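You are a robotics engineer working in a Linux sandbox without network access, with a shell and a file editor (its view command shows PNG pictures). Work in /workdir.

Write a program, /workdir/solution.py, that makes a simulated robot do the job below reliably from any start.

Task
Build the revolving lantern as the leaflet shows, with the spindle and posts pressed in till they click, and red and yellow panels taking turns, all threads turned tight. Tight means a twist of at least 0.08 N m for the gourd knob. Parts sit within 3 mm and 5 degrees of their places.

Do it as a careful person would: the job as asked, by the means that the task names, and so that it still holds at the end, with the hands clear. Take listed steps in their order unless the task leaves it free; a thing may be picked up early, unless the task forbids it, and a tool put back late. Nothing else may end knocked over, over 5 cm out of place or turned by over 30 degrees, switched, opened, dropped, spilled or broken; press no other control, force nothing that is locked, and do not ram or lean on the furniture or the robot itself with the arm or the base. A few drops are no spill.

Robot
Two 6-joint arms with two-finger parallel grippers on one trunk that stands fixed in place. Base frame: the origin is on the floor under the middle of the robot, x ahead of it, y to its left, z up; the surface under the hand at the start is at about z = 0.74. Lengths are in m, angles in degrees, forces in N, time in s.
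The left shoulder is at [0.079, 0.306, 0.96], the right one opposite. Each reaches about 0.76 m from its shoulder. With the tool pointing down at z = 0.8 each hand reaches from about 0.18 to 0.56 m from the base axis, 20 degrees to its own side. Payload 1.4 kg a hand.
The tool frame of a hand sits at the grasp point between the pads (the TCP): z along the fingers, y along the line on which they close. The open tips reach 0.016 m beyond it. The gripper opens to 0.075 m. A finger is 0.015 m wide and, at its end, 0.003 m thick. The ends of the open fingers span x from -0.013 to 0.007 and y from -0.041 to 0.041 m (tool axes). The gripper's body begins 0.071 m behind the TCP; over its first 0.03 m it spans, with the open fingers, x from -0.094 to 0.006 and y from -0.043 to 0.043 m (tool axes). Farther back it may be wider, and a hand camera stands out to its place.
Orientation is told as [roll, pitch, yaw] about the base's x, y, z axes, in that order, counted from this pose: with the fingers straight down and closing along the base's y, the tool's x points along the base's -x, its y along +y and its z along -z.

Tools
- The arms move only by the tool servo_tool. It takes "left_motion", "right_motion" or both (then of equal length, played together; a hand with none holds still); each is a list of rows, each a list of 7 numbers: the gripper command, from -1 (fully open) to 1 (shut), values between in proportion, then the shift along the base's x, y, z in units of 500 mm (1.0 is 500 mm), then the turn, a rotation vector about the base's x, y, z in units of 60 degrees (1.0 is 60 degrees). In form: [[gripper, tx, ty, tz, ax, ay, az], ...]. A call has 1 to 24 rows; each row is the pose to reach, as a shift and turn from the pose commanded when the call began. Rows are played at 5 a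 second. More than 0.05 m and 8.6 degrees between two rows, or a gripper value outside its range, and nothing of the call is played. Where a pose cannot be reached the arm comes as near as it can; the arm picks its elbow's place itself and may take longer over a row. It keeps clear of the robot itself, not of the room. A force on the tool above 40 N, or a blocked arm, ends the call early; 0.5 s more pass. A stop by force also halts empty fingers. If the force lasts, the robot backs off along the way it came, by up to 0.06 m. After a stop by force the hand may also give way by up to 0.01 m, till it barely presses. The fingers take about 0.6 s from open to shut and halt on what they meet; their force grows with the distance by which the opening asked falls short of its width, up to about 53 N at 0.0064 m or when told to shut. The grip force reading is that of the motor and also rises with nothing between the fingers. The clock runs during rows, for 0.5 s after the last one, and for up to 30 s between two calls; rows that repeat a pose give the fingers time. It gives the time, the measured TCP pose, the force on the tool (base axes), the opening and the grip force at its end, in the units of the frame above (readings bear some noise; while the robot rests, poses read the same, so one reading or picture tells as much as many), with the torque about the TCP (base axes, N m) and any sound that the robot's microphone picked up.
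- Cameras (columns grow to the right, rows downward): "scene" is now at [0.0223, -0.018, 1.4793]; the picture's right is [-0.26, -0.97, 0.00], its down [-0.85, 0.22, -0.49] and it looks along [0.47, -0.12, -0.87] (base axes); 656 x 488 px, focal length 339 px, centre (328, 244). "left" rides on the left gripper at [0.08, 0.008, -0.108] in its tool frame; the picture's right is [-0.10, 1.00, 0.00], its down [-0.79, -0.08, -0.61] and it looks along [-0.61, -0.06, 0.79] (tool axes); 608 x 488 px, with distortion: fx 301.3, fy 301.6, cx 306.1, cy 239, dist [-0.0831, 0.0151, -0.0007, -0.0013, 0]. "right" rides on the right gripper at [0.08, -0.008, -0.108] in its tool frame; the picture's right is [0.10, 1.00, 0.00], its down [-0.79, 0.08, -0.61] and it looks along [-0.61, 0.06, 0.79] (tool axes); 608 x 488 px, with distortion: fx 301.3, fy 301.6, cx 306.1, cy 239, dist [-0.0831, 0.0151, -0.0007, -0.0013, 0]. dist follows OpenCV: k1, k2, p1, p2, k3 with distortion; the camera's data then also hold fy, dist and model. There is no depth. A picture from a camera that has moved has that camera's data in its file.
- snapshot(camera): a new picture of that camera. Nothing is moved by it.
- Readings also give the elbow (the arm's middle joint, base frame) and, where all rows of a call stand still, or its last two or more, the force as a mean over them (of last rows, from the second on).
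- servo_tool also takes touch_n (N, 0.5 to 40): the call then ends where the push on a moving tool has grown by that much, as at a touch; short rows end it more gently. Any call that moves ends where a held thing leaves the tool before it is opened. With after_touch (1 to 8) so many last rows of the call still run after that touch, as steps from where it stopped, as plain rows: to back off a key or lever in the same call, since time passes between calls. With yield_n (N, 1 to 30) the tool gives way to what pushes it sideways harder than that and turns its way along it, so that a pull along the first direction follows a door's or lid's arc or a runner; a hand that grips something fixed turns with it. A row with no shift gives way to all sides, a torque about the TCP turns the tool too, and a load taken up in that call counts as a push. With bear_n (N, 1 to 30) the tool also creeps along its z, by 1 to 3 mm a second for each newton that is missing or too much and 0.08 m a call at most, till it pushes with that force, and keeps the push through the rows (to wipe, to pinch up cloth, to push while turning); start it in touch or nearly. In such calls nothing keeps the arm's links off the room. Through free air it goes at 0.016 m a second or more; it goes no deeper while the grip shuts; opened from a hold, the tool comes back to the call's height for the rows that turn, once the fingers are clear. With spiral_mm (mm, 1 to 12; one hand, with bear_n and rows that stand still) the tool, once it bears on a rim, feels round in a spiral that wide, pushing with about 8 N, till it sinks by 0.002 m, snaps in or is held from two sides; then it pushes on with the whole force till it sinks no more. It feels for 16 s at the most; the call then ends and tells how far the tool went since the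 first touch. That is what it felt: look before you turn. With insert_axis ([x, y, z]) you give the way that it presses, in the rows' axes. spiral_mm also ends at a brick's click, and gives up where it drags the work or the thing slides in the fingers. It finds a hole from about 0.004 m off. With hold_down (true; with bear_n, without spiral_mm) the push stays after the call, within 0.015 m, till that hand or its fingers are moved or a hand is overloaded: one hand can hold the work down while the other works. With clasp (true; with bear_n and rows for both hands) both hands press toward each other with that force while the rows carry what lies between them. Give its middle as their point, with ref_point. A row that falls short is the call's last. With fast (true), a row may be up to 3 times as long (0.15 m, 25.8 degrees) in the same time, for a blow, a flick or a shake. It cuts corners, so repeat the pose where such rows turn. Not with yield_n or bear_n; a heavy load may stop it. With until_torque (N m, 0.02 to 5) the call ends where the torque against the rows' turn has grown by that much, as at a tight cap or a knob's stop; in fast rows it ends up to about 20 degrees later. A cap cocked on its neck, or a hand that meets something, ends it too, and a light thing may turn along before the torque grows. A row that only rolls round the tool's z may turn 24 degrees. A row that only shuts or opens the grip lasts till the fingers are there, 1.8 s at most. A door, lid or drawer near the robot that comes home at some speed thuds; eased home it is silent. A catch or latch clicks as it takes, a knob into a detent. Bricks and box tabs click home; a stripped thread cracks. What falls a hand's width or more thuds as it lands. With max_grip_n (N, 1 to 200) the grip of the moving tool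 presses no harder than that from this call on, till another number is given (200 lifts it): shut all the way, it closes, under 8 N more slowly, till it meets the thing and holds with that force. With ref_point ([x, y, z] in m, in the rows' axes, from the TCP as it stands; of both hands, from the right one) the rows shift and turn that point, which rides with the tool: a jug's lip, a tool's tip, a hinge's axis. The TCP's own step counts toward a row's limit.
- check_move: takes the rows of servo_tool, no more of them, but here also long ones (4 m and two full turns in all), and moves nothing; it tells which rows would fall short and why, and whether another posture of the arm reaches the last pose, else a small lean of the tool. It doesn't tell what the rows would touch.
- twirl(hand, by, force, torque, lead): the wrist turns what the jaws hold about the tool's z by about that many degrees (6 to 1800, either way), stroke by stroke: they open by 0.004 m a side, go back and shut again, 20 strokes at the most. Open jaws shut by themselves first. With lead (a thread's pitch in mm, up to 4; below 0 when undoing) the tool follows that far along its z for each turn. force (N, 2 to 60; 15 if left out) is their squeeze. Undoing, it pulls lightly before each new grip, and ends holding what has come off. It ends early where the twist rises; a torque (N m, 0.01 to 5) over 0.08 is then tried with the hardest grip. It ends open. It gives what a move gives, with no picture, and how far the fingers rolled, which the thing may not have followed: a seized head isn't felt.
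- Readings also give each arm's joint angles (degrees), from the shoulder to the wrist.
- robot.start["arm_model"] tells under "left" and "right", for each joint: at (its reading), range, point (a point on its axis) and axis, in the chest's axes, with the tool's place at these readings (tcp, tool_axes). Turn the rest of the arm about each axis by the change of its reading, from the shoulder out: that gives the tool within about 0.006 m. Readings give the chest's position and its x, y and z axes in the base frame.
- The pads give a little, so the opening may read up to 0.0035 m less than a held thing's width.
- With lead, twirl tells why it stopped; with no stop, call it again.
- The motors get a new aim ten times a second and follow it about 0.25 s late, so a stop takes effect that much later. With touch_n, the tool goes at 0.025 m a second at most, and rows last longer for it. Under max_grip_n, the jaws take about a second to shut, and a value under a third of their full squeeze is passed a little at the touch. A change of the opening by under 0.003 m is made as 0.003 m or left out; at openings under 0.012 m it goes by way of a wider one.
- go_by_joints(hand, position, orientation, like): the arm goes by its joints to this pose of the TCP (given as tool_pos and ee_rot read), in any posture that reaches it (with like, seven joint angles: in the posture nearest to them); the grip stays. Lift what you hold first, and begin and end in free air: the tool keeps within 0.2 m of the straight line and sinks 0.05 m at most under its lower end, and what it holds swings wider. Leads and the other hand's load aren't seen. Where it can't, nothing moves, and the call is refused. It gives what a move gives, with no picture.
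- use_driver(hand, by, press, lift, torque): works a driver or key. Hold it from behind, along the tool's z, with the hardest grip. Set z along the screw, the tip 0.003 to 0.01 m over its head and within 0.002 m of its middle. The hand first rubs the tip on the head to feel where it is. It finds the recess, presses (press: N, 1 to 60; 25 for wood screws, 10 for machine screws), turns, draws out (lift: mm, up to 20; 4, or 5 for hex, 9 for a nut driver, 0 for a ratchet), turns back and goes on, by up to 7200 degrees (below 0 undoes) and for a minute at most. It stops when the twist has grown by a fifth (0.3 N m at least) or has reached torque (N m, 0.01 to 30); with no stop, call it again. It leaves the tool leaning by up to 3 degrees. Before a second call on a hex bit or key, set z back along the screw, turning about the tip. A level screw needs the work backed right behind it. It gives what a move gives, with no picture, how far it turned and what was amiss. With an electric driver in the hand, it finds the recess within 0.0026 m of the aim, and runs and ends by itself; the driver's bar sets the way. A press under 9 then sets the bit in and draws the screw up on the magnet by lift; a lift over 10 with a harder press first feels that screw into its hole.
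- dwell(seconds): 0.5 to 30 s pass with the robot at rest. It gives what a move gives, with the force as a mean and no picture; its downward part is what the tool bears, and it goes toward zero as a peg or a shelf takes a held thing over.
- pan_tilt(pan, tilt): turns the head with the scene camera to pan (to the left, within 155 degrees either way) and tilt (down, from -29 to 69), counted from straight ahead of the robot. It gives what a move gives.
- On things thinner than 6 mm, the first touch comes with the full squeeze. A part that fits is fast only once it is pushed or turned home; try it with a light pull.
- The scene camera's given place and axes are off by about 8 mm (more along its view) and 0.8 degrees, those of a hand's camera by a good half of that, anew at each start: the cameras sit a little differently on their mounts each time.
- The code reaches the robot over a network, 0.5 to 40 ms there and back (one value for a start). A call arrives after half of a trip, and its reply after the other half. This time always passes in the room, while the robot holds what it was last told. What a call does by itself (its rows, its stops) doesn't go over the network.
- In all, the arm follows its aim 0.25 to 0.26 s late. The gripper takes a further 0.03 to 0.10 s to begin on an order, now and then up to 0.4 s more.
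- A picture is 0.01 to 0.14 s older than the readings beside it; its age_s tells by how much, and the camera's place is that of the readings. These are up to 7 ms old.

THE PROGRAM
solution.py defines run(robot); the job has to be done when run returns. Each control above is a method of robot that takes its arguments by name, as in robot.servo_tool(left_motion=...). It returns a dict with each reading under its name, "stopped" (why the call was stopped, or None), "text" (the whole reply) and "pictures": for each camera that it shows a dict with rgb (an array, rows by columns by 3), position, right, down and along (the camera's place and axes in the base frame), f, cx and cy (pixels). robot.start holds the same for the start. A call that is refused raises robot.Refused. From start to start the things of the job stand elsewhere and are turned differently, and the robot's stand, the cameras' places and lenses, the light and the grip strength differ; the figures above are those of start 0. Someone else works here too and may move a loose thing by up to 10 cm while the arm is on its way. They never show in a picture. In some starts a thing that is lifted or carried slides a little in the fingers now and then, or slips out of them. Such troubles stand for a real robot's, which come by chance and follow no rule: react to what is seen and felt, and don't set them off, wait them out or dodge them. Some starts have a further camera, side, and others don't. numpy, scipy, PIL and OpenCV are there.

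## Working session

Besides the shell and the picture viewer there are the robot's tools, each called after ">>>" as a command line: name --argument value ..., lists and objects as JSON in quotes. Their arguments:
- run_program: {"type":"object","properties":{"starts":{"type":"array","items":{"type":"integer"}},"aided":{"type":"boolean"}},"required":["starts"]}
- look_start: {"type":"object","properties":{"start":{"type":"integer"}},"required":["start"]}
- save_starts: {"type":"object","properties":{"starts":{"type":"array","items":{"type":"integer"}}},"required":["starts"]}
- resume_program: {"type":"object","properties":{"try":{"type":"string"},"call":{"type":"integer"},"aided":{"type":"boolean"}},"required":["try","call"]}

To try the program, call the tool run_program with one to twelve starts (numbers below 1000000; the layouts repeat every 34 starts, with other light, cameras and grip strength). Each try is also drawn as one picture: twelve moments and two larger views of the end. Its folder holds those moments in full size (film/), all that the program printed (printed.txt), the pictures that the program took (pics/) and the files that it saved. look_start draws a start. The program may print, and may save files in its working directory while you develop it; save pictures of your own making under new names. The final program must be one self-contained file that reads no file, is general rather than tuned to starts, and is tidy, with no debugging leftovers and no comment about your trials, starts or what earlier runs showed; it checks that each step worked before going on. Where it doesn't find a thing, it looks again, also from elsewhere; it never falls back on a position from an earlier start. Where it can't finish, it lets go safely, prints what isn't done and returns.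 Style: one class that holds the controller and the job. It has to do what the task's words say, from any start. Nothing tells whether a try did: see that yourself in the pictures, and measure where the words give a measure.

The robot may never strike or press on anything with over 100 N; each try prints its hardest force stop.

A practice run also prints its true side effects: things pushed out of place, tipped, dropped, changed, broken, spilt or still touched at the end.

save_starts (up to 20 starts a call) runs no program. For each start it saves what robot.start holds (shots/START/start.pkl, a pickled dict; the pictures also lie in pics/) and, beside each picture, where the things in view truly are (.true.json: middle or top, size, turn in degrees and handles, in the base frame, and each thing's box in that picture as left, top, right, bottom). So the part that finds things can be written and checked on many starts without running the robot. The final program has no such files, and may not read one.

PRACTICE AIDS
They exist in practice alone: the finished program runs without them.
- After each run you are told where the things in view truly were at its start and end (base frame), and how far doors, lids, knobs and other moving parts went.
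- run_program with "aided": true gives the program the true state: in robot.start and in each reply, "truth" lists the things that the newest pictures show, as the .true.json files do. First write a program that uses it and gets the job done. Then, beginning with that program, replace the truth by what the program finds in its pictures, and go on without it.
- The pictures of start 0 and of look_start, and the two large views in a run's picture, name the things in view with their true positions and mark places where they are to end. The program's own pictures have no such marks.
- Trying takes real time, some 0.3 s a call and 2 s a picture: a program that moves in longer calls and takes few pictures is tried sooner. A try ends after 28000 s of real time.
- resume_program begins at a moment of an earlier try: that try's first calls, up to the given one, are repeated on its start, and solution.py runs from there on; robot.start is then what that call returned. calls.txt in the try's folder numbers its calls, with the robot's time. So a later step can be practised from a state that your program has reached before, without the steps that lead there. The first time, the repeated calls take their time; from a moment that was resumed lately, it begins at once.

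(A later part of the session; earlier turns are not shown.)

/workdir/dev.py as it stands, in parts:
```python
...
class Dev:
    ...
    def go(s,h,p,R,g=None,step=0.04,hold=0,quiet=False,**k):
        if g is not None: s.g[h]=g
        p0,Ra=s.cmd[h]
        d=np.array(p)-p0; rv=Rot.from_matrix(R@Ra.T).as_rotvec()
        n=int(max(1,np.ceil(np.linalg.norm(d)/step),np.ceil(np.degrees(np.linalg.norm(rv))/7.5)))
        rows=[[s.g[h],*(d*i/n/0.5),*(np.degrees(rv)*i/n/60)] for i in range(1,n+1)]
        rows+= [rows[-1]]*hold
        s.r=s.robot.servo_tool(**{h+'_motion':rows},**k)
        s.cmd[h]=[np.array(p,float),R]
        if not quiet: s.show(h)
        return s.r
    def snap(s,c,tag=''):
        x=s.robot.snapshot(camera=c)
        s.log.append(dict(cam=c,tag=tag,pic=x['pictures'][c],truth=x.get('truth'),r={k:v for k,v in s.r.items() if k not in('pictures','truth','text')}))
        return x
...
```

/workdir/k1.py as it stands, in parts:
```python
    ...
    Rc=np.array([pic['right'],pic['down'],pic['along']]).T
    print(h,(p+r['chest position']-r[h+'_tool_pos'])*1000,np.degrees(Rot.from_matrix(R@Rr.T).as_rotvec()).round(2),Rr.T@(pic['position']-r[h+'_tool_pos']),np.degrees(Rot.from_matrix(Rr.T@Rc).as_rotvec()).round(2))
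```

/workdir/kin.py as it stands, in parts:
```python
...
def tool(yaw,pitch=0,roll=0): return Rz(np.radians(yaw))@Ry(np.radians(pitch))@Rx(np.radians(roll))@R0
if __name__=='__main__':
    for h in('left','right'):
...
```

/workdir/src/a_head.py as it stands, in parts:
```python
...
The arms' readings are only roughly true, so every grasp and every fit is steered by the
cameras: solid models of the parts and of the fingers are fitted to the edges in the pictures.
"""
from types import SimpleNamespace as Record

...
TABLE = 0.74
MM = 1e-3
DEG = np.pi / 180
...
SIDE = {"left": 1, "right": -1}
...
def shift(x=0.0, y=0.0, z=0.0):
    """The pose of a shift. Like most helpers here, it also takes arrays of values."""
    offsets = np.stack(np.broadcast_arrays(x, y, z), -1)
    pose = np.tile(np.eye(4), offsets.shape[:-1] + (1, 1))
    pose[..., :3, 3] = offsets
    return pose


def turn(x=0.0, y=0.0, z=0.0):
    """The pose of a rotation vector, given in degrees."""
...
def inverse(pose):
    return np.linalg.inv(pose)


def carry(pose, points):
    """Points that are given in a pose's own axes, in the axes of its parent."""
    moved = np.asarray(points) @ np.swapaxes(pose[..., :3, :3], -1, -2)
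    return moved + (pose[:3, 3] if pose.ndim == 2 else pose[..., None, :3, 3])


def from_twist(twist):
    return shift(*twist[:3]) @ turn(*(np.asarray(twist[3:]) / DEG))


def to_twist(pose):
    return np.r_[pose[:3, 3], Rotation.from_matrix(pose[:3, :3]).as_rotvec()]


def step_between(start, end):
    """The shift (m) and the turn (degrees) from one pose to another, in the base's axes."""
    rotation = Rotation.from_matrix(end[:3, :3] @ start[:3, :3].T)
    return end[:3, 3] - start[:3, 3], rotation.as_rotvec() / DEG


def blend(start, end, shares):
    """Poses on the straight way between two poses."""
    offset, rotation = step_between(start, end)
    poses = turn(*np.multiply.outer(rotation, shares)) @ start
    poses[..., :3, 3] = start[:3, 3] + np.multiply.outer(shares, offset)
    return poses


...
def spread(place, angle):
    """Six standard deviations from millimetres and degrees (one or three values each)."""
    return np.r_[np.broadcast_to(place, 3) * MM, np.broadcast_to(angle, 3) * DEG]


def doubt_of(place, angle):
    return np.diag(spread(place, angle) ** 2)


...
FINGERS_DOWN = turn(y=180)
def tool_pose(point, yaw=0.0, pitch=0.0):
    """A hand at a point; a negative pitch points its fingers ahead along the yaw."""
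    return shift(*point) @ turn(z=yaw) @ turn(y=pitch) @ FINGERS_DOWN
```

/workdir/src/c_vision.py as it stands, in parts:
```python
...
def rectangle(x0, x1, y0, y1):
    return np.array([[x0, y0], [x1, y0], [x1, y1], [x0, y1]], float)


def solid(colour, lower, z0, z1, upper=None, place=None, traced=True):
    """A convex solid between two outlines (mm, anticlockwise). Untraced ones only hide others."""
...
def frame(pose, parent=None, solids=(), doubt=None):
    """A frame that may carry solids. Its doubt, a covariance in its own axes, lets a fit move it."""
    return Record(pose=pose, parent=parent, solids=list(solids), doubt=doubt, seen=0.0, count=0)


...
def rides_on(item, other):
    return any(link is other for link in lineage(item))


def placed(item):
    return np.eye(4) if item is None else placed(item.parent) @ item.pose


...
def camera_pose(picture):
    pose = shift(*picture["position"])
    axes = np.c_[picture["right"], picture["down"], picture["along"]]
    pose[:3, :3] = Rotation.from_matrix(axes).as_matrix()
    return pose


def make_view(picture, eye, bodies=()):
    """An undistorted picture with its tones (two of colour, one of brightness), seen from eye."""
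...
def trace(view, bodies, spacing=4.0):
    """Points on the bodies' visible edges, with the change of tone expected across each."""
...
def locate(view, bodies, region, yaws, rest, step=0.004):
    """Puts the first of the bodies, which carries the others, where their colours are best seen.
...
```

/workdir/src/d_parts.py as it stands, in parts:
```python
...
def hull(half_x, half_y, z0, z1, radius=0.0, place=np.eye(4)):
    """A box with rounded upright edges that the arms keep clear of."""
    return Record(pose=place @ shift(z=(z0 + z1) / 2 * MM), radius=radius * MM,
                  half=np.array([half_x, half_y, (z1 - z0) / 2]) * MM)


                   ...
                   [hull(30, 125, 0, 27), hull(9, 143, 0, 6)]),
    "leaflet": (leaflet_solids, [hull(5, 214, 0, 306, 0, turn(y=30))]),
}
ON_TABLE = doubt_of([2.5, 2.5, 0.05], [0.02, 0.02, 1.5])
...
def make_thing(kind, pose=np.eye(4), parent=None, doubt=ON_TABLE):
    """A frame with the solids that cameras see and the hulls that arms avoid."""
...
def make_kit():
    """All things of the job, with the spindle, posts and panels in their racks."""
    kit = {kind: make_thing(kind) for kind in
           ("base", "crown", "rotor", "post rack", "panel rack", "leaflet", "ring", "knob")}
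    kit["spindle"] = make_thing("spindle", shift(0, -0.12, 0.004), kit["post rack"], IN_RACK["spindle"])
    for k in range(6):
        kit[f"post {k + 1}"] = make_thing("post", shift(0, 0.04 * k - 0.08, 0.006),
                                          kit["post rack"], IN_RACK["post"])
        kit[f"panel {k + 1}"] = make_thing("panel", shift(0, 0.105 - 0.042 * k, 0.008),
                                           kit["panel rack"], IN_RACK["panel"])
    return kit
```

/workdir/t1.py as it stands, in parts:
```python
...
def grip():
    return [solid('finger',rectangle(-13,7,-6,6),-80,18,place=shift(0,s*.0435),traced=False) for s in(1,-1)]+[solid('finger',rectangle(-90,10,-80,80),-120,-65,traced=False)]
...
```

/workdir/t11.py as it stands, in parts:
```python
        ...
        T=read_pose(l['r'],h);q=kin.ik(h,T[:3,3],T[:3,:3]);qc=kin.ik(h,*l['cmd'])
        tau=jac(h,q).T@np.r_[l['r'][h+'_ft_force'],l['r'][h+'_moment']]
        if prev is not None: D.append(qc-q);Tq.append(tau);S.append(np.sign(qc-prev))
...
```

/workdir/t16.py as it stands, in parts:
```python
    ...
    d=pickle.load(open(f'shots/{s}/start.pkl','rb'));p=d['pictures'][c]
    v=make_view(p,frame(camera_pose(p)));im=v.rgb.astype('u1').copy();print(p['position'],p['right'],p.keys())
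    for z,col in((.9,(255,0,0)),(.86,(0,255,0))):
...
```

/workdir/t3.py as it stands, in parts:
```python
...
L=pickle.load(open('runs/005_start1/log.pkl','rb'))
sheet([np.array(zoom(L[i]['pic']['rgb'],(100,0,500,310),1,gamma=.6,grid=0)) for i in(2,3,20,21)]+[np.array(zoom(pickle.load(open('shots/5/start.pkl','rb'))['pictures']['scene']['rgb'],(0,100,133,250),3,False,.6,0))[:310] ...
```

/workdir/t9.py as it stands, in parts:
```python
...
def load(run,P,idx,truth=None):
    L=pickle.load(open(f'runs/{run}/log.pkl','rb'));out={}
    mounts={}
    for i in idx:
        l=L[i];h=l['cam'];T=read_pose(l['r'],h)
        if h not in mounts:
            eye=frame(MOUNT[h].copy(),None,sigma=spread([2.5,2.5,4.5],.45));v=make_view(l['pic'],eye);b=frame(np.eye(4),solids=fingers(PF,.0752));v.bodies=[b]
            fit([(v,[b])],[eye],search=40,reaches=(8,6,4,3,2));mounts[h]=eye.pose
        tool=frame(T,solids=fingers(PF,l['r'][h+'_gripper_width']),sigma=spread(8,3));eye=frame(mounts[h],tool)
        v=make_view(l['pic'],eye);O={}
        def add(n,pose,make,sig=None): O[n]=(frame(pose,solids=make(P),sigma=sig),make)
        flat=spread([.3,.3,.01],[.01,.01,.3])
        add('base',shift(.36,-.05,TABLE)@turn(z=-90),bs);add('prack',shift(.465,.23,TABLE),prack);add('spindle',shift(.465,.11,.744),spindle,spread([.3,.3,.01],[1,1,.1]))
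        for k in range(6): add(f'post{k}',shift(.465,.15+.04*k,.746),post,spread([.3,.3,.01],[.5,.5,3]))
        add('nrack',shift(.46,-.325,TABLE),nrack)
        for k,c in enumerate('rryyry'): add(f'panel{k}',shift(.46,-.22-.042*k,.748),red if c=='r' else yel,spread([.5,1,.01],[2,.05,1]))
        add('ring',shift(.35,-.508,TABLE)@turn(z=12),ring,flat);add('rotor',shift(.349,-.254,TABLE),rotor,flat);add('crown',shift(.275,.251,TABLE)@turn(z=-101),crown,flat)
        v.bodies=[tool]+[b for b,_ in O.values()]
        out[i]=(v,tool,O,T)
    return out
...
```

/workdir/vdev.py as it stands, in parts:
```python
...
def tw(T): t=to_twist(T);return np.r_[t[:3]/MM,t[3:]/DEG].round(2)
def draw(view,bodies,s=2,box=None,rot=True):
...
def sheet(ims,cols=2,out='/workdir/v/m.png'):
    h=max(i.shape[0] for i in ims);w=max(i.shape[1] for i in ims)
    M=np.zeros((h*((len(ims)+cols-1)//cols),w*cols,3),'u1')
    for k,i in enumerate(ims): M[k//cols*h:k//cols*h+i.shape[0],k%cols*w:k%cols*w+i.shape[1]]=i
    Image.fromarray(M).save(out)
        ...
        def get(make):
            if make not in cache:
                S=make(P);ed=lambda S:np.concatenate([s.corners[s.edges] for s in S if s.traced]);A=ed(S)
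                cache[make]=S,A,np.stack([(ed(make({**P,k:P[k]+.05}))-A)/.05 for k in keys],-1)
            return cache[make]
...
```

View /workdir/v/m.png

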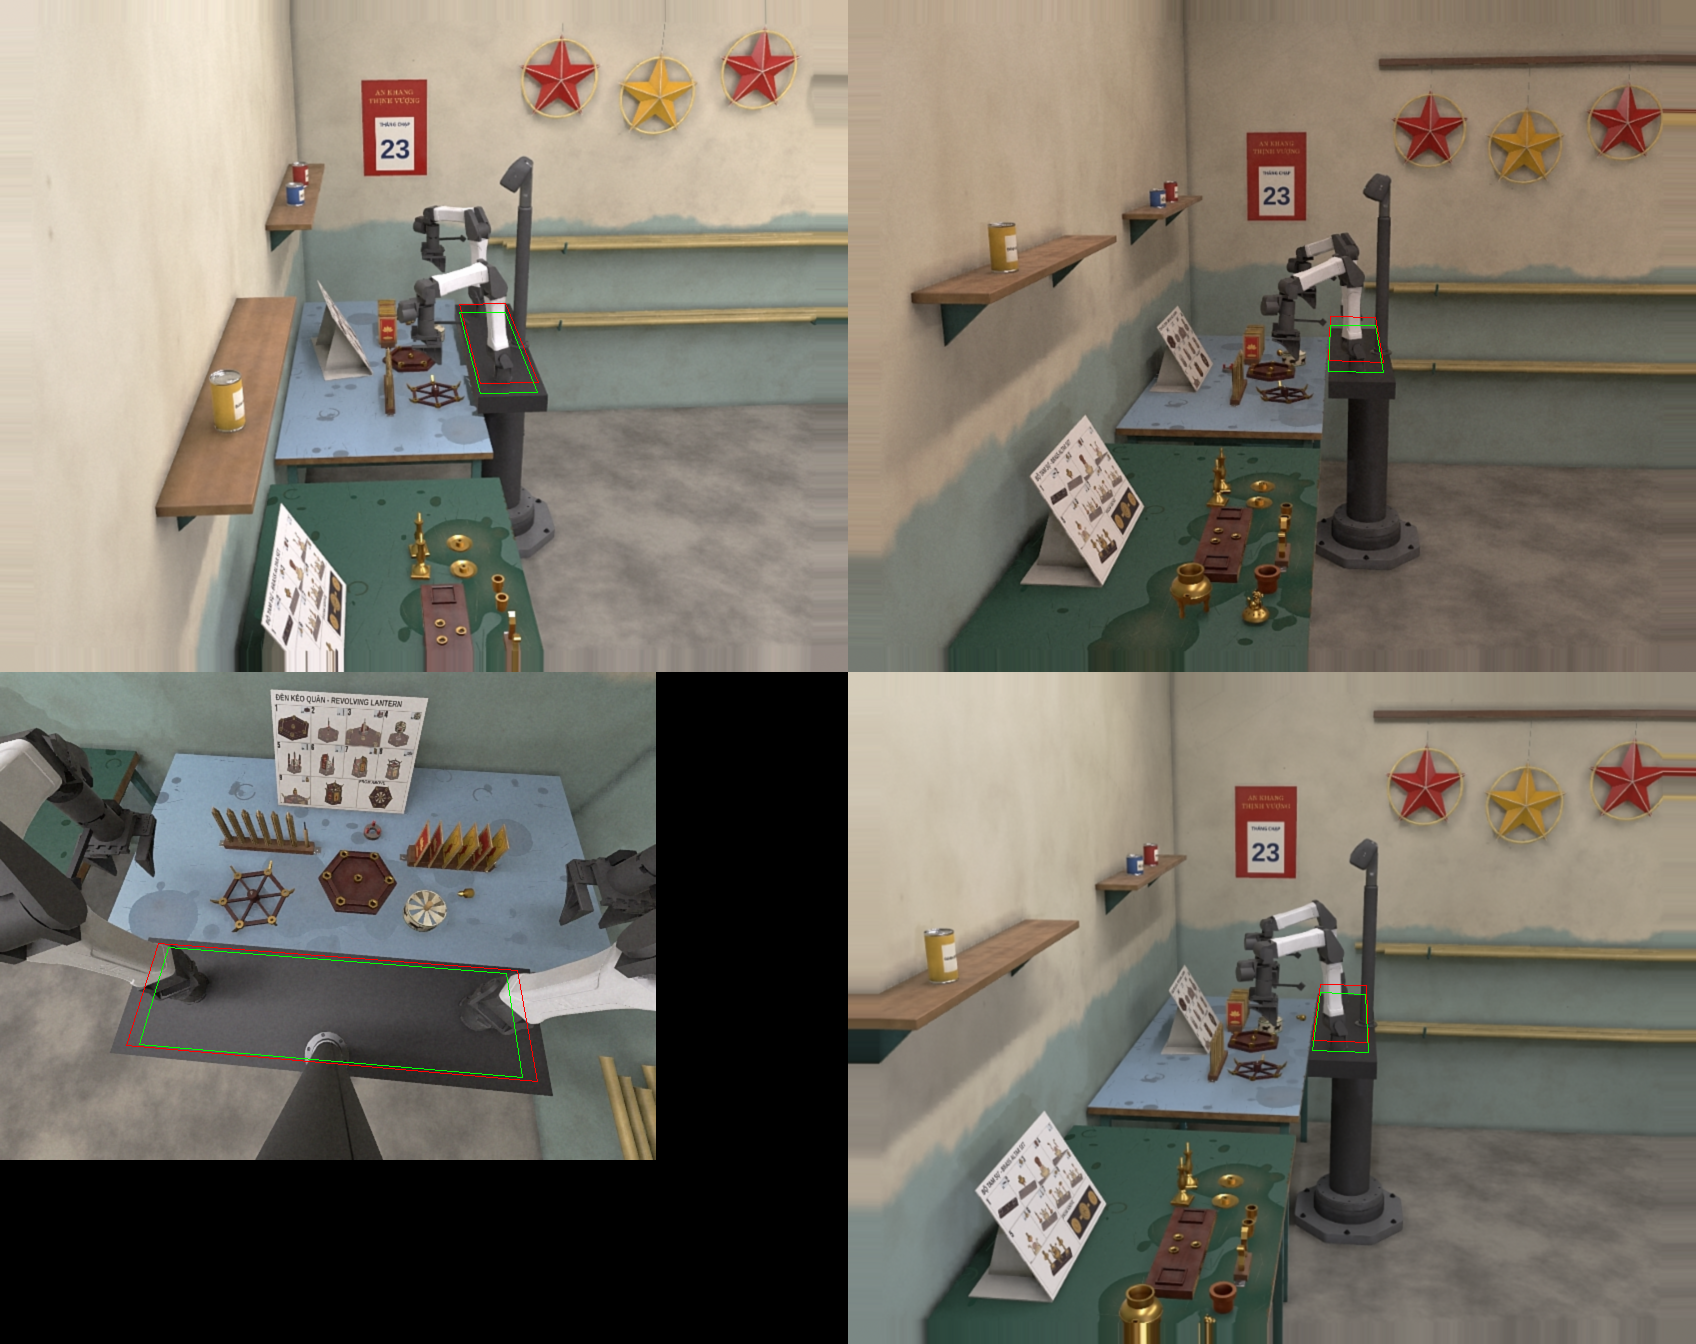

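```bash
cd /workdir; python - <<'E'
s=open('src/a_head.py').read()
s=s.replace("return shift(*twist[:3]) @ turn(*(np.asarray(twist[3:]) / DEG))","return shift(*twist.T[:3]) @ turn(*(twist.T[3:] / DEG))")
s=s.replace("from types import","from itertools import accumulate\nfrom types import")
open('src/a_head.py','w').write(s)
s=open('src/d_parts.py').read()
s=s.replace('''    "leaflet": (''','''    "trunk": (lambda: [solid("finger", rectangle(40, 162, -435, 435), 800, 862, traced=False)],
              [hull(160, 435, 795, 865)]),
    "leaflet": (''')
s=s.replace('''    kit["spindle"] =''','''    kit["trunk"] = make_thing("trunk", doubt=None)
    kit["spindle"] =''')
open('src/d_parts.py','w').write(s)
E
cat > src/e_arm.py <<'E'


# ---------------------------------------------------------------- the arms

JOINT_LOW = np.array([-148, -88, 25, -88, 2, -118.0])
JOINT_HIGH = np.array([173, 118, 175, 88, 178, 118.0])
FULL_OPENING = 0.075
TOOL_NOISE = doubt_of(0.6, 0.1)
IN_GRIP = doubt_of([2.0, 0.3, 2.0], [0.4, 2.0, 0.4])

# Sections of a finger, from its root to its end: z, then its span in x and in y outside the gap.
FINGER = np.array([[-62, -60, 7.3, 5.2, 22.1], [-52, -74.3, 7.3, 5.2, 22.1],
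                   [-9.3, -24.2, 4.7, -0.2, 7.3], [15.5, -6.8, 5.1, 0, 2.9]])

# Balls (x, y, z, radius) that fill the gripper's body, its motor and its camera.
HAND_BALLS = np.array(
    [(x, y, -84, 17) for x in (-80, -56, -32, -9) for y in (-36, -12, 12, 36)]
    + [(-44, 0, -118, 34), (-44, 0, -152, 34), (12, 0, -132, 16), (36, 0, -132, 16),
       (60, 0, -132, 16), (90, 0, -122, 31)]) * MM


def links(hand, joints):
    """The frames of the arm's foot, of its links and of its tool, as the readings have them."""
    side, angles = SIDE[hand], joints.T
    return list(accumulate([
        shift(0.06 + 0 * angles[0], 0.3 * side, 0.92),
        turn(z=-side * angles[0]) @ shift(0.02, 0, 0.04),
        turn(y=angles[1]) @ shift(0, 0, 0.264),
        turn(y=angles[2] - 90) @ shift(0.245, 0, 0.06),
        turn(y=angles[3] - 90) @ shift(0, 0, -0.074),
        turn(x=side * (angles[4] - 90)),
        turn(z=side * angles[5]) @ shift(-0.044, 0, -0.1663) @ FINGERS_DOWN], np.matmul))


def solve(hand, poses):
    """The joint angles for tool poses; a pose that is too far leaves the elbow straight."""
    side, upper, fore = SIDE[hand], 0.264, np.hypot(0.245, 0.06)
    wrist = poses @ FINGERS_DOWN @ shift(0.044, 0, 0.1663)
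    x, y, z = (wrist[..., :3, 3] - (0.06, 0.3 * side, 0.96)).T
    swing = np.arctan2(y, x)
    axes = turn(z=-swing / DEG) @ wrist
    tilt = np.arctan2(axes[..., 0, 2], axes[..., 2, 2])
    out, up = np.hypot(x, y) - 0.02 + 0.074 * np.sin(tilt), z + 0.074 * np.cos(tilt)
    bend = np.arccos(np.clip((out ** 2 + up ** 2 - upper ** 2 - fore ** 2) / (2 * upper * fore), -1, 1))
    shoulder = np.arctan2(out, up) - np.arctan2(fore * np.sin(bend), upper + fore * np.cos(bend))
    elbow = bend + np.arctan2(0.06, 0.245)
    return np.stack([-side * swing, shoulder, elbow, tilt - shoulder - elbow + np.pi,
                     np.pi / 2 - side * np.arcsin(np.clip(axes[..., 1, 2], -1, 1)),
                     side * np.arctan2(axes[..., 1, 0], axes[..., 1, 1])], -1) / DEG


def joint_margin(joints):
    return np.minimum(joints - JOINT_LOW, JOINT_HIGH - joints).min(-1)


def error_rows(hand, joints):
    """How the tool's true pose leaves its reading with each unknown fault of the arm.

    The faults, each scaled to a standard deviation of one, are offsets of the joints, errors
    that vary round the joints, and small misplacements of the foot, the links and the tool.
    """
    frames = links(hand, joints)
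    relative = inverse(frames[-1]) @ np.array(frames)
    axes = relative[..., :3, :3]
    twists = np.zeros(axes.shape[:-2] + (6, 6))
    twists[..., :3, :3] = twists[..., 3:, 3:] = axes
    twists[..., :3, 3:] = np.cross(relative[..., :3, 3:], axes, axis=-2)
    turns = np.stack([twists[k, ..., axis] for k, axis in enumerate((5, 4, 4, 4, 3, 5))], -1) * DEG
    angles = joints[..., None, :] * DEG
    return np.concatenate(
        [turns * size for size in (2.5, 0.35 * np.sin(angles), 0.35 * np.cos(angles),
                                   0.12 * np.sin(2 * angles), 0.12 * np.cos(2 * angles))]
        + [twists[0] * spread(10, 0.8), twists[6] * spread(0.8, 0.15)]
        + [twist * spread(0.7, 0.12) for twist in twists[1:6]], -1)


def read_pose(reply, hand):
    pose = shift(*reply[hand + "_tool_pos"])
    pose[:3, :3] = Rotation.from_euler("xyz", reply[hand + "_ee_rot"], degrees=True).as_matrix()
    return pose @ FINGERS_DOWN


def finger_solids(opening):
    solids = [solid("finger", rectangle(-94, 8, -46, 46), -110, -60, traced=False)]
    gap = opening / 2 / MM
    for side in (1, -1):
        outlines = [rectangle(x0, x1, *sorted([side * (gap + y0), side * (gap + y1)]))
                    for _, x0, x1, y0, y1 in FINGER]
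        solids += [solid("finger", outlines[k], FINGER[k, 0], FINGER[k + 1, 0], outlines[k + 1],
                         traced=k > 0) for k in range(3)]
    return solids


def hand_balls(opening):
    """Balls (x, y, z, radius) that fill the hand, in the tool's axes."""
    balls = []
    for z in (14, 8, 1, -7, -16, -27, -40, -54):
        x0, x1, y0, y1 = (np.interp(z, FINGER[:, 0], column) for column in FINGER.T[1:])
        radius = (y1 - y0) / 2
        balls += [(x, side * (opening / 2 / MM + y0 + radius), z, radius) for side in (1, -1)
                  for x in np.linspace(x0 + radius, x1 - radius, 3 if z > -5 else 5)]
    return np.r_[np.array(balls) * MM, HAND_BALLS]


def make_arm(hand, start):
    """What is known of an arm: its readings, its true pose, its faults and its camera."""
    read = read_pose(start, hand)
    tool = frame(read.copy())
    mount = inverse(read) @ camera_pose(start["pictures"][hand])
    return Record(name=hand, tool=tool, mount=mount, grip=frame(np.eye(4), tool, doubt=IN_GRIP),
                  eye=frame(mount.copy(), tool, doubt=doubt_of([2.5, 2.5, 4.5], 0.45)),
                  read=read, joints=solve(hand, read), width=FULL_OPENING, opening=FULL_OPENING,
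                  force=np.zeros(3), load=None, faults=np.zeros(72), fault_doubt=np.eye(72),
                  remainder=np.zeros(6), looked_at=np.zeros(6))


def misreading(arm, joints):
    """The twist from the tool's reading to its true pose; near the last look it is known best."""
    nearness = np.exp(-(((joints - arm.looked_at) / 30) ** 2).sum(-1, keepdims=True))
    return error_rows(arm.name, joints) @ arm.faults + nearness * arm.remainder


def true_pose(arm, joints):
    return links(arm.name, joints)[-1] @ from_twist(misreading(arm, joints))


def reading_for(arm, poses):
    """What the tool reads when it truly stands at these poses."""
    reads = poses
    for _ in range(2):
        reads = poses @ inverse(from_twist(misreading(arm, solve(arm.name, reads))))
    return reads


def joints_for(arm, poses):
    return solve(arm.name, reading_for(arm, poses))


def set_reading(arm, read):
    arm.read, arm.joints = read, solve(arm.name, read)
    rows = error_rows(arm.name, arm.joints)
    arm.tool.pose = true_pose(arm, arm.joints)
    arm.tool.doubt = rows @ arm.fault_doubt @ rows.T + TOOL_NOISE


def learn_faults(arm, covariance):
    """Updates the arm's faults from the tool's pose as a fit has left it, with its covariance."""
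    rows, twist = error_rows(arm.name, arm.joints), to_twist(inverse(arm.read) @ arm.tool.pose)
    gain = arm.fault_doubt @ rows.T @ inverse(arm.tool.doubt)
    arm.faults = arm.faults + gain @ (twist - rows @ arm.faults)
    arm.fault_doubt = arm.fault_doubt - 0.9 * gain @ (arm.tool.doubt - covariance) @ gain.T
    arm.remainder, arm.looked_at = twist - rows @ arm.faults, arm.joints


# ---------------------------------------------------------------- keeping clear

def hulls_of(things):
    return [Record(pose=placed(thing) @ part.pose, half=part.half, radius=part.radius)
            for thing in things for part in thing.hulls]


def arm_balls(arm, joints, opening, load=None):
    """Balls that fill forearm, wrist and hand at these joint angles, and the skin of the load."""
    frames = links(arm.name, joints)
    balls = hand_balls(opening)
    if load is not None:
        skin = carry(arm.grip.pose @ load.pose, load.skin)
        balls = np.r_[balls, np.c_[skin, np.zeros(len(skin))]]
    centres = [carry(frames[3], [[-0.18, 0, 0], [-0.12, 0, 0], [-0.06, 0, 0], [0, 0, 0]]),
               carry(frames[4], [[0, 0, 0], [0.05, 0, 0]]),
               carry(true_pose(arm, joints), balls[:, :3])]
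    return np.concatenate(centres, -2), np.r_[np.full(6, 0.05), balls[:, 3]]


def gaps_to(hulls, centres, radii, far=0.06):
    """The distance of each ball from the nearest hull, up to far."""
    points = centres.reshape(-1, 3)
    gaps = np.full(len(points), far + radii.max())
    for part in hulls:
        local = abs(carry(inverse(part.pose), points)) - part.half
        near = np.flatnonzero(local.max(1) < gaps + part.radius)
        x, y, z = local[near].T
        flat = np.hypot(x.clip(0), y.clip(0)) + np.maximum(x, y).clip(max=0) - part.radius
        distance = np.hypot(flat.clip(0), z.clip(0)) + np.maximum(flat, z).clip(max=0)
        gaps[near] = np.minimum(gaps[near], distance)
    return np.minimum(gaps.reshape(centres.shape[:-1]) - radii, far)


def clearance(arm, joints, hulls, opening, load=None):
    """How far the arm and its load stay from the hulls and the table at these joint angles."""
    centres, radii = arm_balls(arm, joints, opening, load)
    return np.minimum(gaps_to(hulls, centres, radii), centres[..., 2] - radii - TABLE).min(-1)


def joint_distance(start, end):
    """Roughly how far (m) the farthest part of the hand goes between two sets of joint angles."""
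    return np.linalg.norm((end - start) * DEG * (0.45, 0.4, 0.4, 0.3, 0.25, 0.15), axis=-1)


def find_route(arm, goal, hulls, opening):
    """Joint angles by which the arm gets to the goal with room to spare, or None."""
    ends = np.array([arm.joints, goal])
    spare = clearance(arm, ends, hulls, opening, arm.load)

    def is_free(joints):
        needed = (spare + 0.15 * joint_distance(ends, joints[:, None])).min(1).clip(max=0.022) - 0.002
        return clearance(arm, joints, hulls, opening, arm.load) > needed

    def leg_is_free(start, end):
        return is_free(np.linspace(start, end, int(joint_distance(start, end) / 0.012) + 2)).all()

    if leg_is_free(*ends):
        return ends
    generator = np.random.default_rng(0)
    raised = [solve(arm.name, shift(z=np.array([0.02, 0.04, 0.07, 0.11, 0.16])) @ links(arm.name, end)[-1])
              for end in ends]
    nodes = np.concatenate([ends, *raised])
    for size in (0.5, 1.0, 1.6):
        shares = generator.uniform(-0.2, 1.2, (70, 1)).clip(0, 1)
        scatter = generator.normal((0, -14, -10, 4, 0, 0), (14, 14, 14, 18, 8, 25), (70, 6))
        extra = np.r_[nodes[2:], ends[0] + shares * (goal - ends[0]) + size * scatter]
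        extra = extra[joint_margin(extra) > 3]
        nodes = np.r_[ends, extra[is_free(extra)]]
        costs, checked = joint_distance(nodes, nodes[:, None]) + 0.03, set()
        costs[0, 1] = costs[1, 0] = np.inf
        for _ in range(60):
            total, following = dijkstra(costs, indices=1, return_predecessors=True)
            if not np.isfinite(total[0]):
                break
            route = [0]
            while route[-1] != 1:
                route.append(following[route[-1]])
            for leg in zip(route, route[1:]):
                if leg not in checked and not leg_is_free(*nodes[list(leg)]):
                    costs[leg] = costs[leg[::-1]] = np.inf
                    break
                checked.add(leg)
            else:
                return nodes[route]
    return None


def in_steps(poses, pace=1.0):
    """Thins out a dense row of poses to steps that the servo takes, easing into the last one."""
    lengths = np.linalg.norm(np.diff(poses[:, :3, 3], axis=0), axis=1)
    angles = Rotation.from_matrix(poses[1:, :3, :3] @ np.swapaxes(poses[:-1, :3, :3], 1, 2)).magnitude()
    effort = np.r_[0, np.cumsum(np.maximum(lengths / 0.046, angles / DEG / 8) + 1e-9)] / pace
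    marks = np.interp(np.linspace(0, effort[-1], int(effort[-1]) + 2)[1:], effort, np.arange(len(poses)))
    before = np.minimum(marks.astype(int), len(poses) - 2)
    return [blend(poses[k], poses[k + 1], mark - k) for k, mark in zip(before, marks)]
E
cat > src/f_job.py <<'E'


# ---------------------------------------------------------------- the job

LYING = shift(-0.016, 0, 0.014) @ turn(y=90)

# For each thing on the table: the region (x0, x1, y0, y1) and the yaws at which it is looked for.
SEARCH = {
    "base": ((0.2, 0.65, -0.4, 0.35), range(0, 60, 10)),
    "post rack": ((0.35, 0.65, -0.1, 0.6), [0]),
    "panel rack": ((0.35, 0.65, -0.65, 0.05), [0]),
    "crown": ((0.15, 0.7, -0.3, 0.6), range(0, 60, 8)),
    "rotor": ((0.15, 0.75, -0.8, 0.3), [0]),
    "leaflet": ((0.45, 0.85, -0.45, 0.45), range(-32, 33, 4)),
    "ring": ((0.15, 0.8, -0.8, 0.3), range(0, 120, 20)),
    "knob": ((0.15, 0.8, -0.8, 0.3), range(0, 360, 30)),
}


def parked(hand):
    return tool_pose((0.2, 0.53 * SIDE[hand], 1.0), 45 * SIDE[hand], -10)


def raised(pose, height):
    return shift(z=height) @ pose


class LanternBuilder:
    """Controls the two arms and does the job."""

    def __init__(self, robot):
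        self.robot = robot
        self.arms = {hand: make_arm(hand, robot.start) for hand in SIDE}
        self.kit = make_kit()
        self.known = {"trunk"}
        self.note(robot.start)

    # ------------------------------------------------------------ moving

    def note(self, reply):
        """Takes over the readings of a reply."""
        self.reply = reply
        for hand, arm in self.arms.items():
            arm.width = reply[hand + "_gripper_width"]
            arm.force = np.array(reply[hand + "_ft_force"])
            arm.tool.solids = finger_solids(arm.width)
            set_reading(arm, read_pose(reply, hand))
        return reply

    def servo(self, arm, reads, **options):
        """Plays these tool readings as rows; returns whether all of them were played."""
        start, jaws = arm.read, 1 - 2 * arm.opening / FULL_OPENING
        for first in range(0, len(reads), 24):
            steps = [step_between(start, read) for read in reads[first:first + 24]]
            rows = [[jaws, *(offset / 0.5), *(rotation / 60)] for offset, rotation in steps]
            motion = {arm.name + "_motion": np.array(rows).tolist()}
            if self.note(self.robot.servo_tool(**motion, **options))["stopped"]:
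                return False
            start = reads[first + len(rows) - 1]
        return True

    def move(self, arm, *poses, pace=1.0, rest=0, **options):
        """Moves the tool in straight lines through true poses, then rests for some rows."""
        reads = [arm.read]
        for pose in poses:
            reads += in_steps(np.array([reads[-1], reading_for(arm, pose)]), pace)
        return self.servo(arm, reads[1:] + reads[-1:] * rest, **options)

    def travel(self, arm, pose, opening=None, ignore=()):
        """Takes the tool to a pose by a way that keeps clear of everything known."""
        goal = joints_for(arm, pose)
        widest = max(arm.width, opening or 0)
        route = find_route(arm, goal, self.obstacles(arm, ignore), widest)
        if route is None or joint_margin(goal) < 0:
            raise RuntimeError(f"the {arm.name} hand finds no free way")
        if opening is not None:
            arm.opening = opening
        reads = []
        for start, end in zip(route, route[1:]):
            reads += in_steps(links(arm.name, np.linspace(start, end, 24))[-1])
        if not self.servo(arm, reads + reads[-1:]):
            raise RuntimeError(f"the {arm.name} hand was stopped on its way")

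    def settle(self, arm, pose, point=(0, 0, 0), tolerance=0.0005, tries=4):
        """Corrects the tool till a point that rides with it stands over its place."""
        for _ in range(tries):
            miss = carry(pose, point) - carry(arm.tool.pose, point)
            if np.hypot(*miss[:2]) < tolerance and abs(miss[2]) < 0.002:
                break
            self.move(arm, pose)

    def set_jaws(self, arm, opening, **options):
        arm.opening = opening
        self.servo(arm, [arm.read], **options)

    def park(self, arm):
        if np.linalg.norm(step_between(arm.tool.pose, parked(arm.name))[0]) > 0.05:
            self.travel(arm, parked(arm.name))

    def other(self, arm):
        return self.arms["left" if arm.name == "right" else "right"]

    def things(self):
        """The things whose places are known."""
        roots = [self.kit[name] for name in self.known]
        return [thing for thing in self.kit.values() if any(rides_on(thing, root) for root in roots)
                or any(rides_on(thing, arm.tool) for arm in self.arms.values())]

    def obstacles(self, arm, ignore=()):
        return hulls_of(thing for thing in self.things()
                        if not any(rides_on(thing, item) for item in (arm.tool, *ignore)))

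    # ------------------------------------------------------------ seeing

    def calibrate(self, arm, picture):
        """Finds how the hand's camera sits, from the fingers in its picture."""
        view = make_view(picture, arm.eye, [arm.tool])
        fit([(view, [arm.tool])], [arm.eye], search=40, reaches=(8, 6, 4, 3, 2))
        return arm.tool.seen > 0.3

    def hand_view(self, arm):
        picture = self.robot.snapshot(camera=arm.name)["pictures"][arm.name]
        return make_view(picture, arm.eye, [arm.tool] + self.things())

    def look(self, arm, *loose):
        """Takes a picture with the hand's camera and corrects the arm, its load and the things."""
        view = self.hand_view(arm)
        held = [thing for thing in view.bodies if rides_on(thing, arm.grip)]
        around = [thing for thing in self.things()
                  if not rides_on(thing, arm.grip) and thing.kind not in ("trunk", "leaflet")]
        if held:
            fit([(view, held)], [arm.grip], search=8)
        search = np.clip(1000 * np.sqrt(arm.tool.doubt[3:, 3:].trace()), 9, 45)
        free = [arm.tool] + [thing for thing in around if thing.parent is None] + list(loose)
        covariance = fit([(view, around)], free, search=search)
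        learn_faults(arm, covariance[:6, :6])
        return view

    def family(self, root):
        return [root] + [thing for thing in self.kit.values()
                         if thing is not root and rides_on(thing, root)]

    def find(self, view, name):
        """Looks for a thing all over the table in this view; returns whether it was found."""
        thing, (region, yaws) = self.kit[name], SEARCH[name]
        bodies = self.family(thing)
        lying = name == "knob"
        score = locate(view, bodies, region, list(yaws), LYING if lying else np.eye(4),
                       0.008 if name == "leaflet" else 0.004)
        view.bodies = [body for body in view.bodies if not rides_on(body, thing)] + bodies
        thing.doubt = doubt_of([0.05, 5, 5], [12, 0.02, 0.02]) if lying else 6 * ON_TABLE
        fit([(view, bodies)], [thing], search=9 * (name == "leaflet"), reaches=(4, 3, 2))
        thing.doubt = thing.doubt / 6
        if score > 0.25 and thing.seen > 0.3:
            self.known.add(name)
            return True
        self.known.discard(name)
        view.bodies = [body for body in view.bodies if not rides_on(body, thing)]
        return False

    def scene_view(self):
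        picture = self.robot.snapshot(camera="scene")["pictures"]["scene"]
        eye = frame(camera_pose(picture), doubt=doubt_of([6, 6, 10], 0.6))
        return make_view(picture, eye, self.things())

    def survey(self):
        """Finds the things on the table from the head."""
        for hand, arm in self.arms.items():
            self.calibrate(arm, self.robot.start["pictures"][hand])
            self.travel(arm, parked(hand))
        view = self.scene_view()
        for name in SEARCH:
            self.find(view, name)
        bodies = [thing for thing in self.things() if thing.kind != "trunk"]
        roots = [thing for thing in bodies if thing.parent is None]
        for thing in roots:
            thing.doubt = 25 * thing.doubt
        fit([(view, bodies)], [view.eye] + roots, reaches=(3, 2, 2))
        for thing in roots:
            thing.doubt = thing.doubt / 25
        return view
E
cat > devrun.py <<'E'
"""Development wrapper: logs calls and looks, keeps checkpoints."""
exec(open('/workdir/vdev.py').read())
import traceback
LOG=open('log.txt','w')
def log(*a):
    print(*a,file=LOG);LOG.flush()
class Proxy:
    def __init__(s,robot): s._r=robot;s.start=robot.start;s.Refused=robot.Refused;s.n=0;s.truth=robot.start.get('truth');s.pic=None
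    def __getattr__(s,name):
        def call(**k):
            s.n+=1
            try: r=getattr(s._r,name)(**k)
            except s.Refused as e:
                log('#%d'%s.n,name,'REFUSED',e);raise
            if name=='snapshot': s.truth=r.get('truth');s.pic=r['pictures'][k['camera']];return r
            if name=='check_move': return r
            hs=[h for h in SIDE if h+'_motion' in k or k.get('hand')==h];o=''
            for h in hs:
                rows=k.get(h+'_motion')
                if rows: o+=' %s %drows g%.0f d%s r%s'%(h[0],len(rows),(1-rows[-1][0])*37.5,(np.array(rows[-1][1:4])*500).round(1),(np.array(rows[-1][4:])*60).round(1))
                o+=' -> %s F%s M%s w%.1f'%((np.array(r[h+'_tool_pos'])*1000).round(1),r[h+'_ft_force'],r[h+'_moment'],r[h+'_gripper_width']*1000)
            ex={a:b for a,b in r.items() if not a.startswith(('left_','right_','chest','head')) and a not in('t','text','truth','pictures') and 'allow' not in a and b is not None}
            log('  #%d t%.1f %s%s'%(s.n,r.get('t',0),'' if name=='servo_tool' else name,o),{a:b for a,b in k.items() if 'motion' not in a} or '',ex or '')
            return r
        return call
class Dev(LanternBuilder):
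    def name_of(s,t): return [n for n,x in s.kit.items() if x is t][0]
    def dump(s,tag,view=None):
        st={k:v for k,v in vars(s).items() if k not in('robot','reply')}
        pickle.dump(dict(state=st,pic=s.robot.pic,truth=s.robot.truth,eye=view and view.eye,n=s.robot.n),open('%s_%03d.pkl'%(tag,s.robot.n),'wb'))
    def hand_view(s,arm):
        v=super().hand_view(arm);s.dump('pre',v);return v
    def look(s,arm,*a,**k):
        t0=time.process_time();T=arm.tool.pose.copy();G=arm.grip.pose.copy();B={n:placed(t) for n,t in s.kit.items()}
        for t in s.kit.values(): t.total=0
        v=super().look(arm,*a,**k)
        log('LOOK #%d %s %.2fs tool%s'%(s.robot.n,arm.name,time.process_time()-t0,tw(inverse(T)@arm.tool.pose)),'grip%s'%tw(inverse(G)@arm.grip.pose) if arm.load else '',
            ' '.join('%s:%.2f/%d%s'%(n,t.seen,t.total,'(%.1f)'%(1000*np.linalg.norm(t.pose[:3,3]-B[n][:3,3])) if t.parent is None else '') for n,t in s.kit.items() if t.total>10))
        s.dump('post',v)
        return v
    def mark(s,tag):
        log('=== MARK',tag,'call',s.robot.n,'t',s.reply['t']);s.dump('mark_'+tag.replace(' ','_'))
    @classmethod
    def make(cls,robot,resume=None):
        p=Proxy(robot)
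        if resume is None: return cls(p)
        s=cls.__new__(cls);d=pickle.load(open(glob.glob('/workdir/runs/'+resume)[0],'rb'));vars(s).update(d['state']);s.robot=p;p.n=d['n']
        if 't' in robot.start: s.note(robot.start)
        return s
def guarded(f):
    def run(robot):
        try: f(robot)
        except Exception:
            log(traceback.format_exc());print(traceback.format_exc()[-600:])
    return run
E
cat > show.py <<'E'
from vdev import *
def loadv(path):
    d=pickle.load(open(path,'rb'));b=LanternBuilder.__new__(LanternBuilder);vars(b).update(d['state'])
    tools=[a.tool for a in b.arms.values() if d['eye'].parent is a.tool]
    return b,make_view(d['pic'],d['eye'],tools+b.things()),d
if __name__=='__main__':
    run=glob.glob('runs/%s*'%sys.argv[1])[0];ims=[];opt=dict(s=1,box=None,cols=3,raw=0,tag='post');opt.update(eval('dict(%s)'%(sys.argv[3] if len(sys.argv)>3 else '')))
    for n in eval(sys.argv[2]):
        b,v,d=loadv('%s/%s_%03d.pkl'%(run,opt['tag'],n))
        im=draw(v,[] if opt['raw'] else v.bodies,opt['s'],opt['box'],v.eye.parent is not None);cv2.putText(im,str(n),(5,20),0,.6,(255,255,0),2);ims.append(im)
    sheet(ims,opt['cols'])
E
cat > t17.py <<'E'
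from vdev import *
import kin
class R: pass
r=R();r.start=pickle.load(open('shots/5/start.pkl','rb'));b=LanternBuilder(r)
q=np.array([20,30,80,50,70,40.]);print(solve('left',links('left',q)[-1]),solve('right',links('right',np.array([q,q+5]))[-1]))
print(b.arms['left'].joints,r.start['left_joint angles'],error_rows('left',np.array([q,q])).shape,error_rows('left',q).shape)
for h,a in b.arms.items(): print(b.calibrate(a,r.start['pictures'][h]),a.tool.seen,tw(inverse(a.mount)@a.eye.pose),tw(a.mount),joints_for(a,parked(h)))
print(r.start['pictures']['left']['position'],r.start['pictures']['left']['right'])
p=r.start['pictures']['scene'];v=make_view(p,frame(camera_pose(p)),b.things())
for n in SEARCH: print(n,b.find(v,n),end=' ')
a=b.arms['right'];t=time.time();g=joints_for(a,tool_pose((.36,-.05,.79),30,-10));print(find_route(a,g,b.obstacles(a),.04),time.time()-t)
set_reading(a,tool_pose((.36,-.05,.79),30,-10));t=time.time();g=joints_for(a,tool_pose((.35,-.5,.79),-30,-10));print(find_route(a,g,b.obstacles(a),.04),time.time()-t)
E
python t17.py
```

```text
[20. 30. 80. 50. 70. 40.] [[20. 30. 80. 50. 70. 40.]
 [25. 35. 85. 55. 75. 45.]]
[-25.967   5.376  94.062  80.078  90.765 -25.969] [-26.0, 5.4, 0.0, 94.1, 80.1, 90.7, -26.0] (2, 6, 72) (6, 72)
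True 0.5182926829268293 [ 1.16  0.7   2.25  0.13 -0.05 -0.3 ] [  80.21    8.3  -108.02  -28.44  -31.4    91.82] [-57.98   -0.136  99.27   71.116  87.765 -12.79 ]
True 0.6289308176100629 [-5.18  0.32 -0.96  0.12 -0.49  0.18] [  80.47   -7.37 -107.76  -30.57  -27.66   81.17] [-57.98   -0.136  99.27   71.116  87.765 -12.79 ]
[0.203 0.439 1.109] [0.099 0.995 0.016]
base True post rack True panel rack True crown True rotor True leaflet True ring True knob True [[-40.567   3.7    97.164  78.63   90.75  -40.371]
 [ 34.162  24.154  99.118  52.463  87.17   -3.098]
 [ 39.457  37.202  99.175  33.756  91.635   9.316]] 0.4973480701446533
None 2.646817445755005
```

```bash
cd /workdir; cat >> t17.py <<'E'
import cProfile,pstats
set_reading(a,tool_pose((.36,-.05,.80),30,-10));g=joints_for(a,tool_pose((.35,-.5,.81),-30,-10));print(clearance(a,np.array([a.joints,g]),b.obstacles(a),.04))
cProfile.run('print(find_route(a,g,b.obstacles(a),.04))','/tmp/p');pstats.Stats('/tmp/p').sort_stats('cumtime').print_stats(12)
E
python t17.py | tail -28 | cut -c1-150
```

```text
base True post rack True panel rack True crown True rotor True leaflet True ring True knob True [[-40.567   3.7    97.164  78.63   90.75  -40.371]
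 [ 34.162  24.154  99.118  52.463  87.17   -3.098]
 [ 39.457  37.202  99.175  33.756  91.635   9.316]] 0.5012431144714355
None 2.677859306335449
[0.012 0.021]
None
Mon Dec 28 09:37:35 2026    /tmp/p

         1424601 function calls (1424068 primitive calls) in 2.916 seconds

   Ordered by: cumulative time
   List reduced from 231 to 12 due to restriction <12>

   ncalls  tottime  percall  cumtime  percall filename:lineno(function)
        1    0.000    0.000    2.916    2.916 {built-in method builtins.exec}
        1    0.000    0.000    2.916    2.916 <string>:1(<module>)
        1    0.020    0.020    2.915    2.915 /workdir/src/e_arm.py:200(find_route)
      240    0.002    0.000    2.773    0.012 /workdir/src/e_arm.py:205(is_free)
      241    0.002    0.000    2.770    0.011 /workdir/src/e_arm.py:189(clearance)
      237    0.001    0.000    2.687    0.011 /workdir/src/e_arm.py:209(leg_is_free)
      241    0.402    0.002    2.262    0.009 /workdir/src/e_arm.py:175(gaps_to)
    14931    1.253    0.000    1.253    0.000 {method 'reduce' of 'numpy.ufunc' objects}
    11809    0.005    0.000    1.252    0.000 {method 'max' of 'numpy.ndarray' objects}
      241    0.003    0.000    0.504    0.002 /workdir/src/e_arm.py:162(arm_balls)
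    12291    0.299    0.000    0.316    0.000 /workdir/src/a_head.py:45(carry)
```

```bash
cd /workdir; python - <<'E'
s=open('src/e_arm.py').read()
a=s.index("def hulls_of");b=s.index("def arm_balls")
s=s[:a]+'''def hulls_of(things):
    """The things' hulls as they stand now, each with its bounding box in the base frame."""
    hulls = []
    for thing in things:
        for part in thing.hulls:
            pose = placed(thing) @ part.pose
            extent = abs(pose[:3, :3]) @ (part.half + (part.radius, part.radius, 0))
            hulls.append(Record(pose=pose, half=part.half, radius=part.radius,
                                low=pose[:3, 3] - extent, high=pose[:3, 3] + extent))
    return hulls


'''+s[b:]
a=s.index("def gaps_to");b=s.index("def clearance")
s=s[:a]+'''def gaps_to(hulls, centres, radii, far=0.04):
    """The distance of each ball from the nearest hull, up to far."""
    points, sizes = centres.reshape(-1, 3), np.broadcast_to(radii, centres.shape[:-1]).ravel()
    low, high = (points.T - sizes - far).copy(), (points.T + sizes + far).copy()
    gaps = np.full(len(points), far)
    for part in hulls:
        near = np.flatnonzero(((low < part.high[:, None]) & (high > part.low[:, None])).all(0))
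        if len(near):
            x, y, z = (abs((points[near] - part.pose[:3, 3]) @ part.pose[:3, :3]) - part.half).T
            flat = np.hypot(x.clip(0), y.clip(0)) + np.maximum(x, y).clip(max=0) - part.radius
            distance = np.hypot(flat.clip(0), z.clip(0)) + np.maximum(flat, z).clip(max=0)
            gaps[near] = np.minimum(gaps[near], distance - sizes[near])
    return gaps.reshape(centres.shape[:-1])


'''+s[b:]
a=s.index("def find_route");b=s.index("def in_steps")
s=s[:a]+'''def find_route(arm, goal, hulls, opening):
    """Joint angles by which the arm gets to the goal with room to spare, or None."""
    ends = np.array([arm.joints, goal])
    at_ends = clearance(arm, ends, hulls, opening, arm.load).clip(max=0.008) - 0.002

    def spare_room(joints):
        away = (joint_distance(ends, joints[:, None]) - 0.04).clip(0)
        needed = (at_ends + 0.2 * away).min(1).clip(max=0.022)
        return clearance(arm, joints, hulls, opening, arm.load) - needed

    def is_free(start, end):
        return spare_room(np.linspace(start, end, int(joint_distance(start, end) / 0.014) + 2)).min() > 0

    if is_free(*ends):
        return ends
    generator = np.random.default_rng(0)
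    lifts = shift(z=np.array([0.02, 0.04, 0.07, 0.11, 0.16, 0.21]))
    extra = np.concatenate([solve(arm.name, lifts @ links(arm.name, end)[-1]) for end in ends])
    for size in (0.5, 1.0, 1.6):
        shares = generator.uniform(-0.2, 1.2, (60, 1)).clip(0, 1)
        scatter = generator.normal((0, -16, -12, 6, 0, 0), (14, 14, 14, 18, 8, 25), (60, 6))
        extra = np.r_[extra, ends[0] + shares * (goal - ends[0]) + size * scatter]
        extra = extra[joint_margin(extra) > 3]
        extra = extra[spare_room(extra) > 0]
        nodes = np.r_[ends, extra]
        crowding = 3 - clearance(arm, nodes, hulls, opening, arm.load) / 0.016
        costs = joint_distance(nodes, nodes[:, None]) * np.maximum(crowding, crowding[:, None]) + 0.02
        costs[0, 1] = costs[1, 0] = np.inf
        checked = set()
        for _ in range(50):
            total, following = dijkstra(costs, indices=1, return_predecessors=True)
            if not np.isfinite(total[0]):
                break
            route = [0]
            while route[-1] != 1:
                route.append(following[route[-1]])
            for leg in zip(route, route[1:]):
                if leg not in checked and not is_free(*nodes[list(leg)]):
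                    costs[leg] = costs[leg[::-1]] = np.inf
                    break
                checked.add(leg)
            else:
                return nodes[route]
    return None


'''+s[b:]
open('src/e_arm.py','w').write(s)
E
python t17.py | tail -34 | cut -c1-150
```

```text
 [-18.991  21.109  89.416  31.718  86.448  11.596]
 [-34.411  25.605 107.543  36.881  89.235  -4.345]
 [-34.411  27.876 109.344  32.809  89.235  -4.345]
 [-34.411  30.409 110.803  28.816  89.235  -4.345]] 0.10507512092590332
[0.012 0.021]
[[ 39.457  36.057  98.49   35.586  91.635   9.316]
 [ 39.457  33.946  96.858  39.329  91.635   9.316]
 [ 39.457  32.086  94.872  43.176  91.635   9.316]
 [ 13.898  22.433  88.602  32.251  86.966  10.213]
 [ -7.378  18.646  90.149  24.169  92.087  12.818]
 [-34.411  25.605 107.543  36.881  89.235  -4.345]
 [-34.411  27.876 109.344  32.809  89.235  -4.345]]
Mon Dec 28 09:38:00 2026    /tmp/p

         186117 function calls (185637 primitive calls) in 0.160 seconds

   Ordered by: cumulative time
   List reduced from 267 to 12 due to restriction <12>

   ncalls  tottime  percall  cumtime  percall filename:lineno(function)
        1    0.000    0.000    0.160    0.160 {built-in method builtins.exec}
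        1    0.000    0.000    0.160    0.160 <string>:1(<module>)
        1    0.002    0.002    0.158    0.158 /workdir/src/e_arm.py:208(find_route)
       47    0.000    0.000    0.141    0.003 /workdir/src/e_arm.py:197(clearance)
       45    0.000    0.000    0.137    0.003 /workdir/src/e_arm.py:213(spare_room)
       44    0.000    0.000    0.135    0.003 /workdir/src/e_arm.py:218(is_free)
       47    0.001    0.000    0.098    0.002 /workdir/src/e_arm.py:169(arm_balls)
       47    0.000    0.000    0.059    0.001 /workdir/src/e_arm.py:123(true_pose)
      143    0.006    0.000    0.057    0.000 /workdir/src/e_arm.py:22(links)
       47    0.025    0.001    0.042    0.001 /workdir/src/e_arm.py:182(gaps_to)
       47    0.001    0.000    0.037    0.001 /workdir/src/e_arm.py:117(misreading)
       47    0.004    0.000    0.036    0.001 /workdir/src/e_arm.py:56(error_rows)
```

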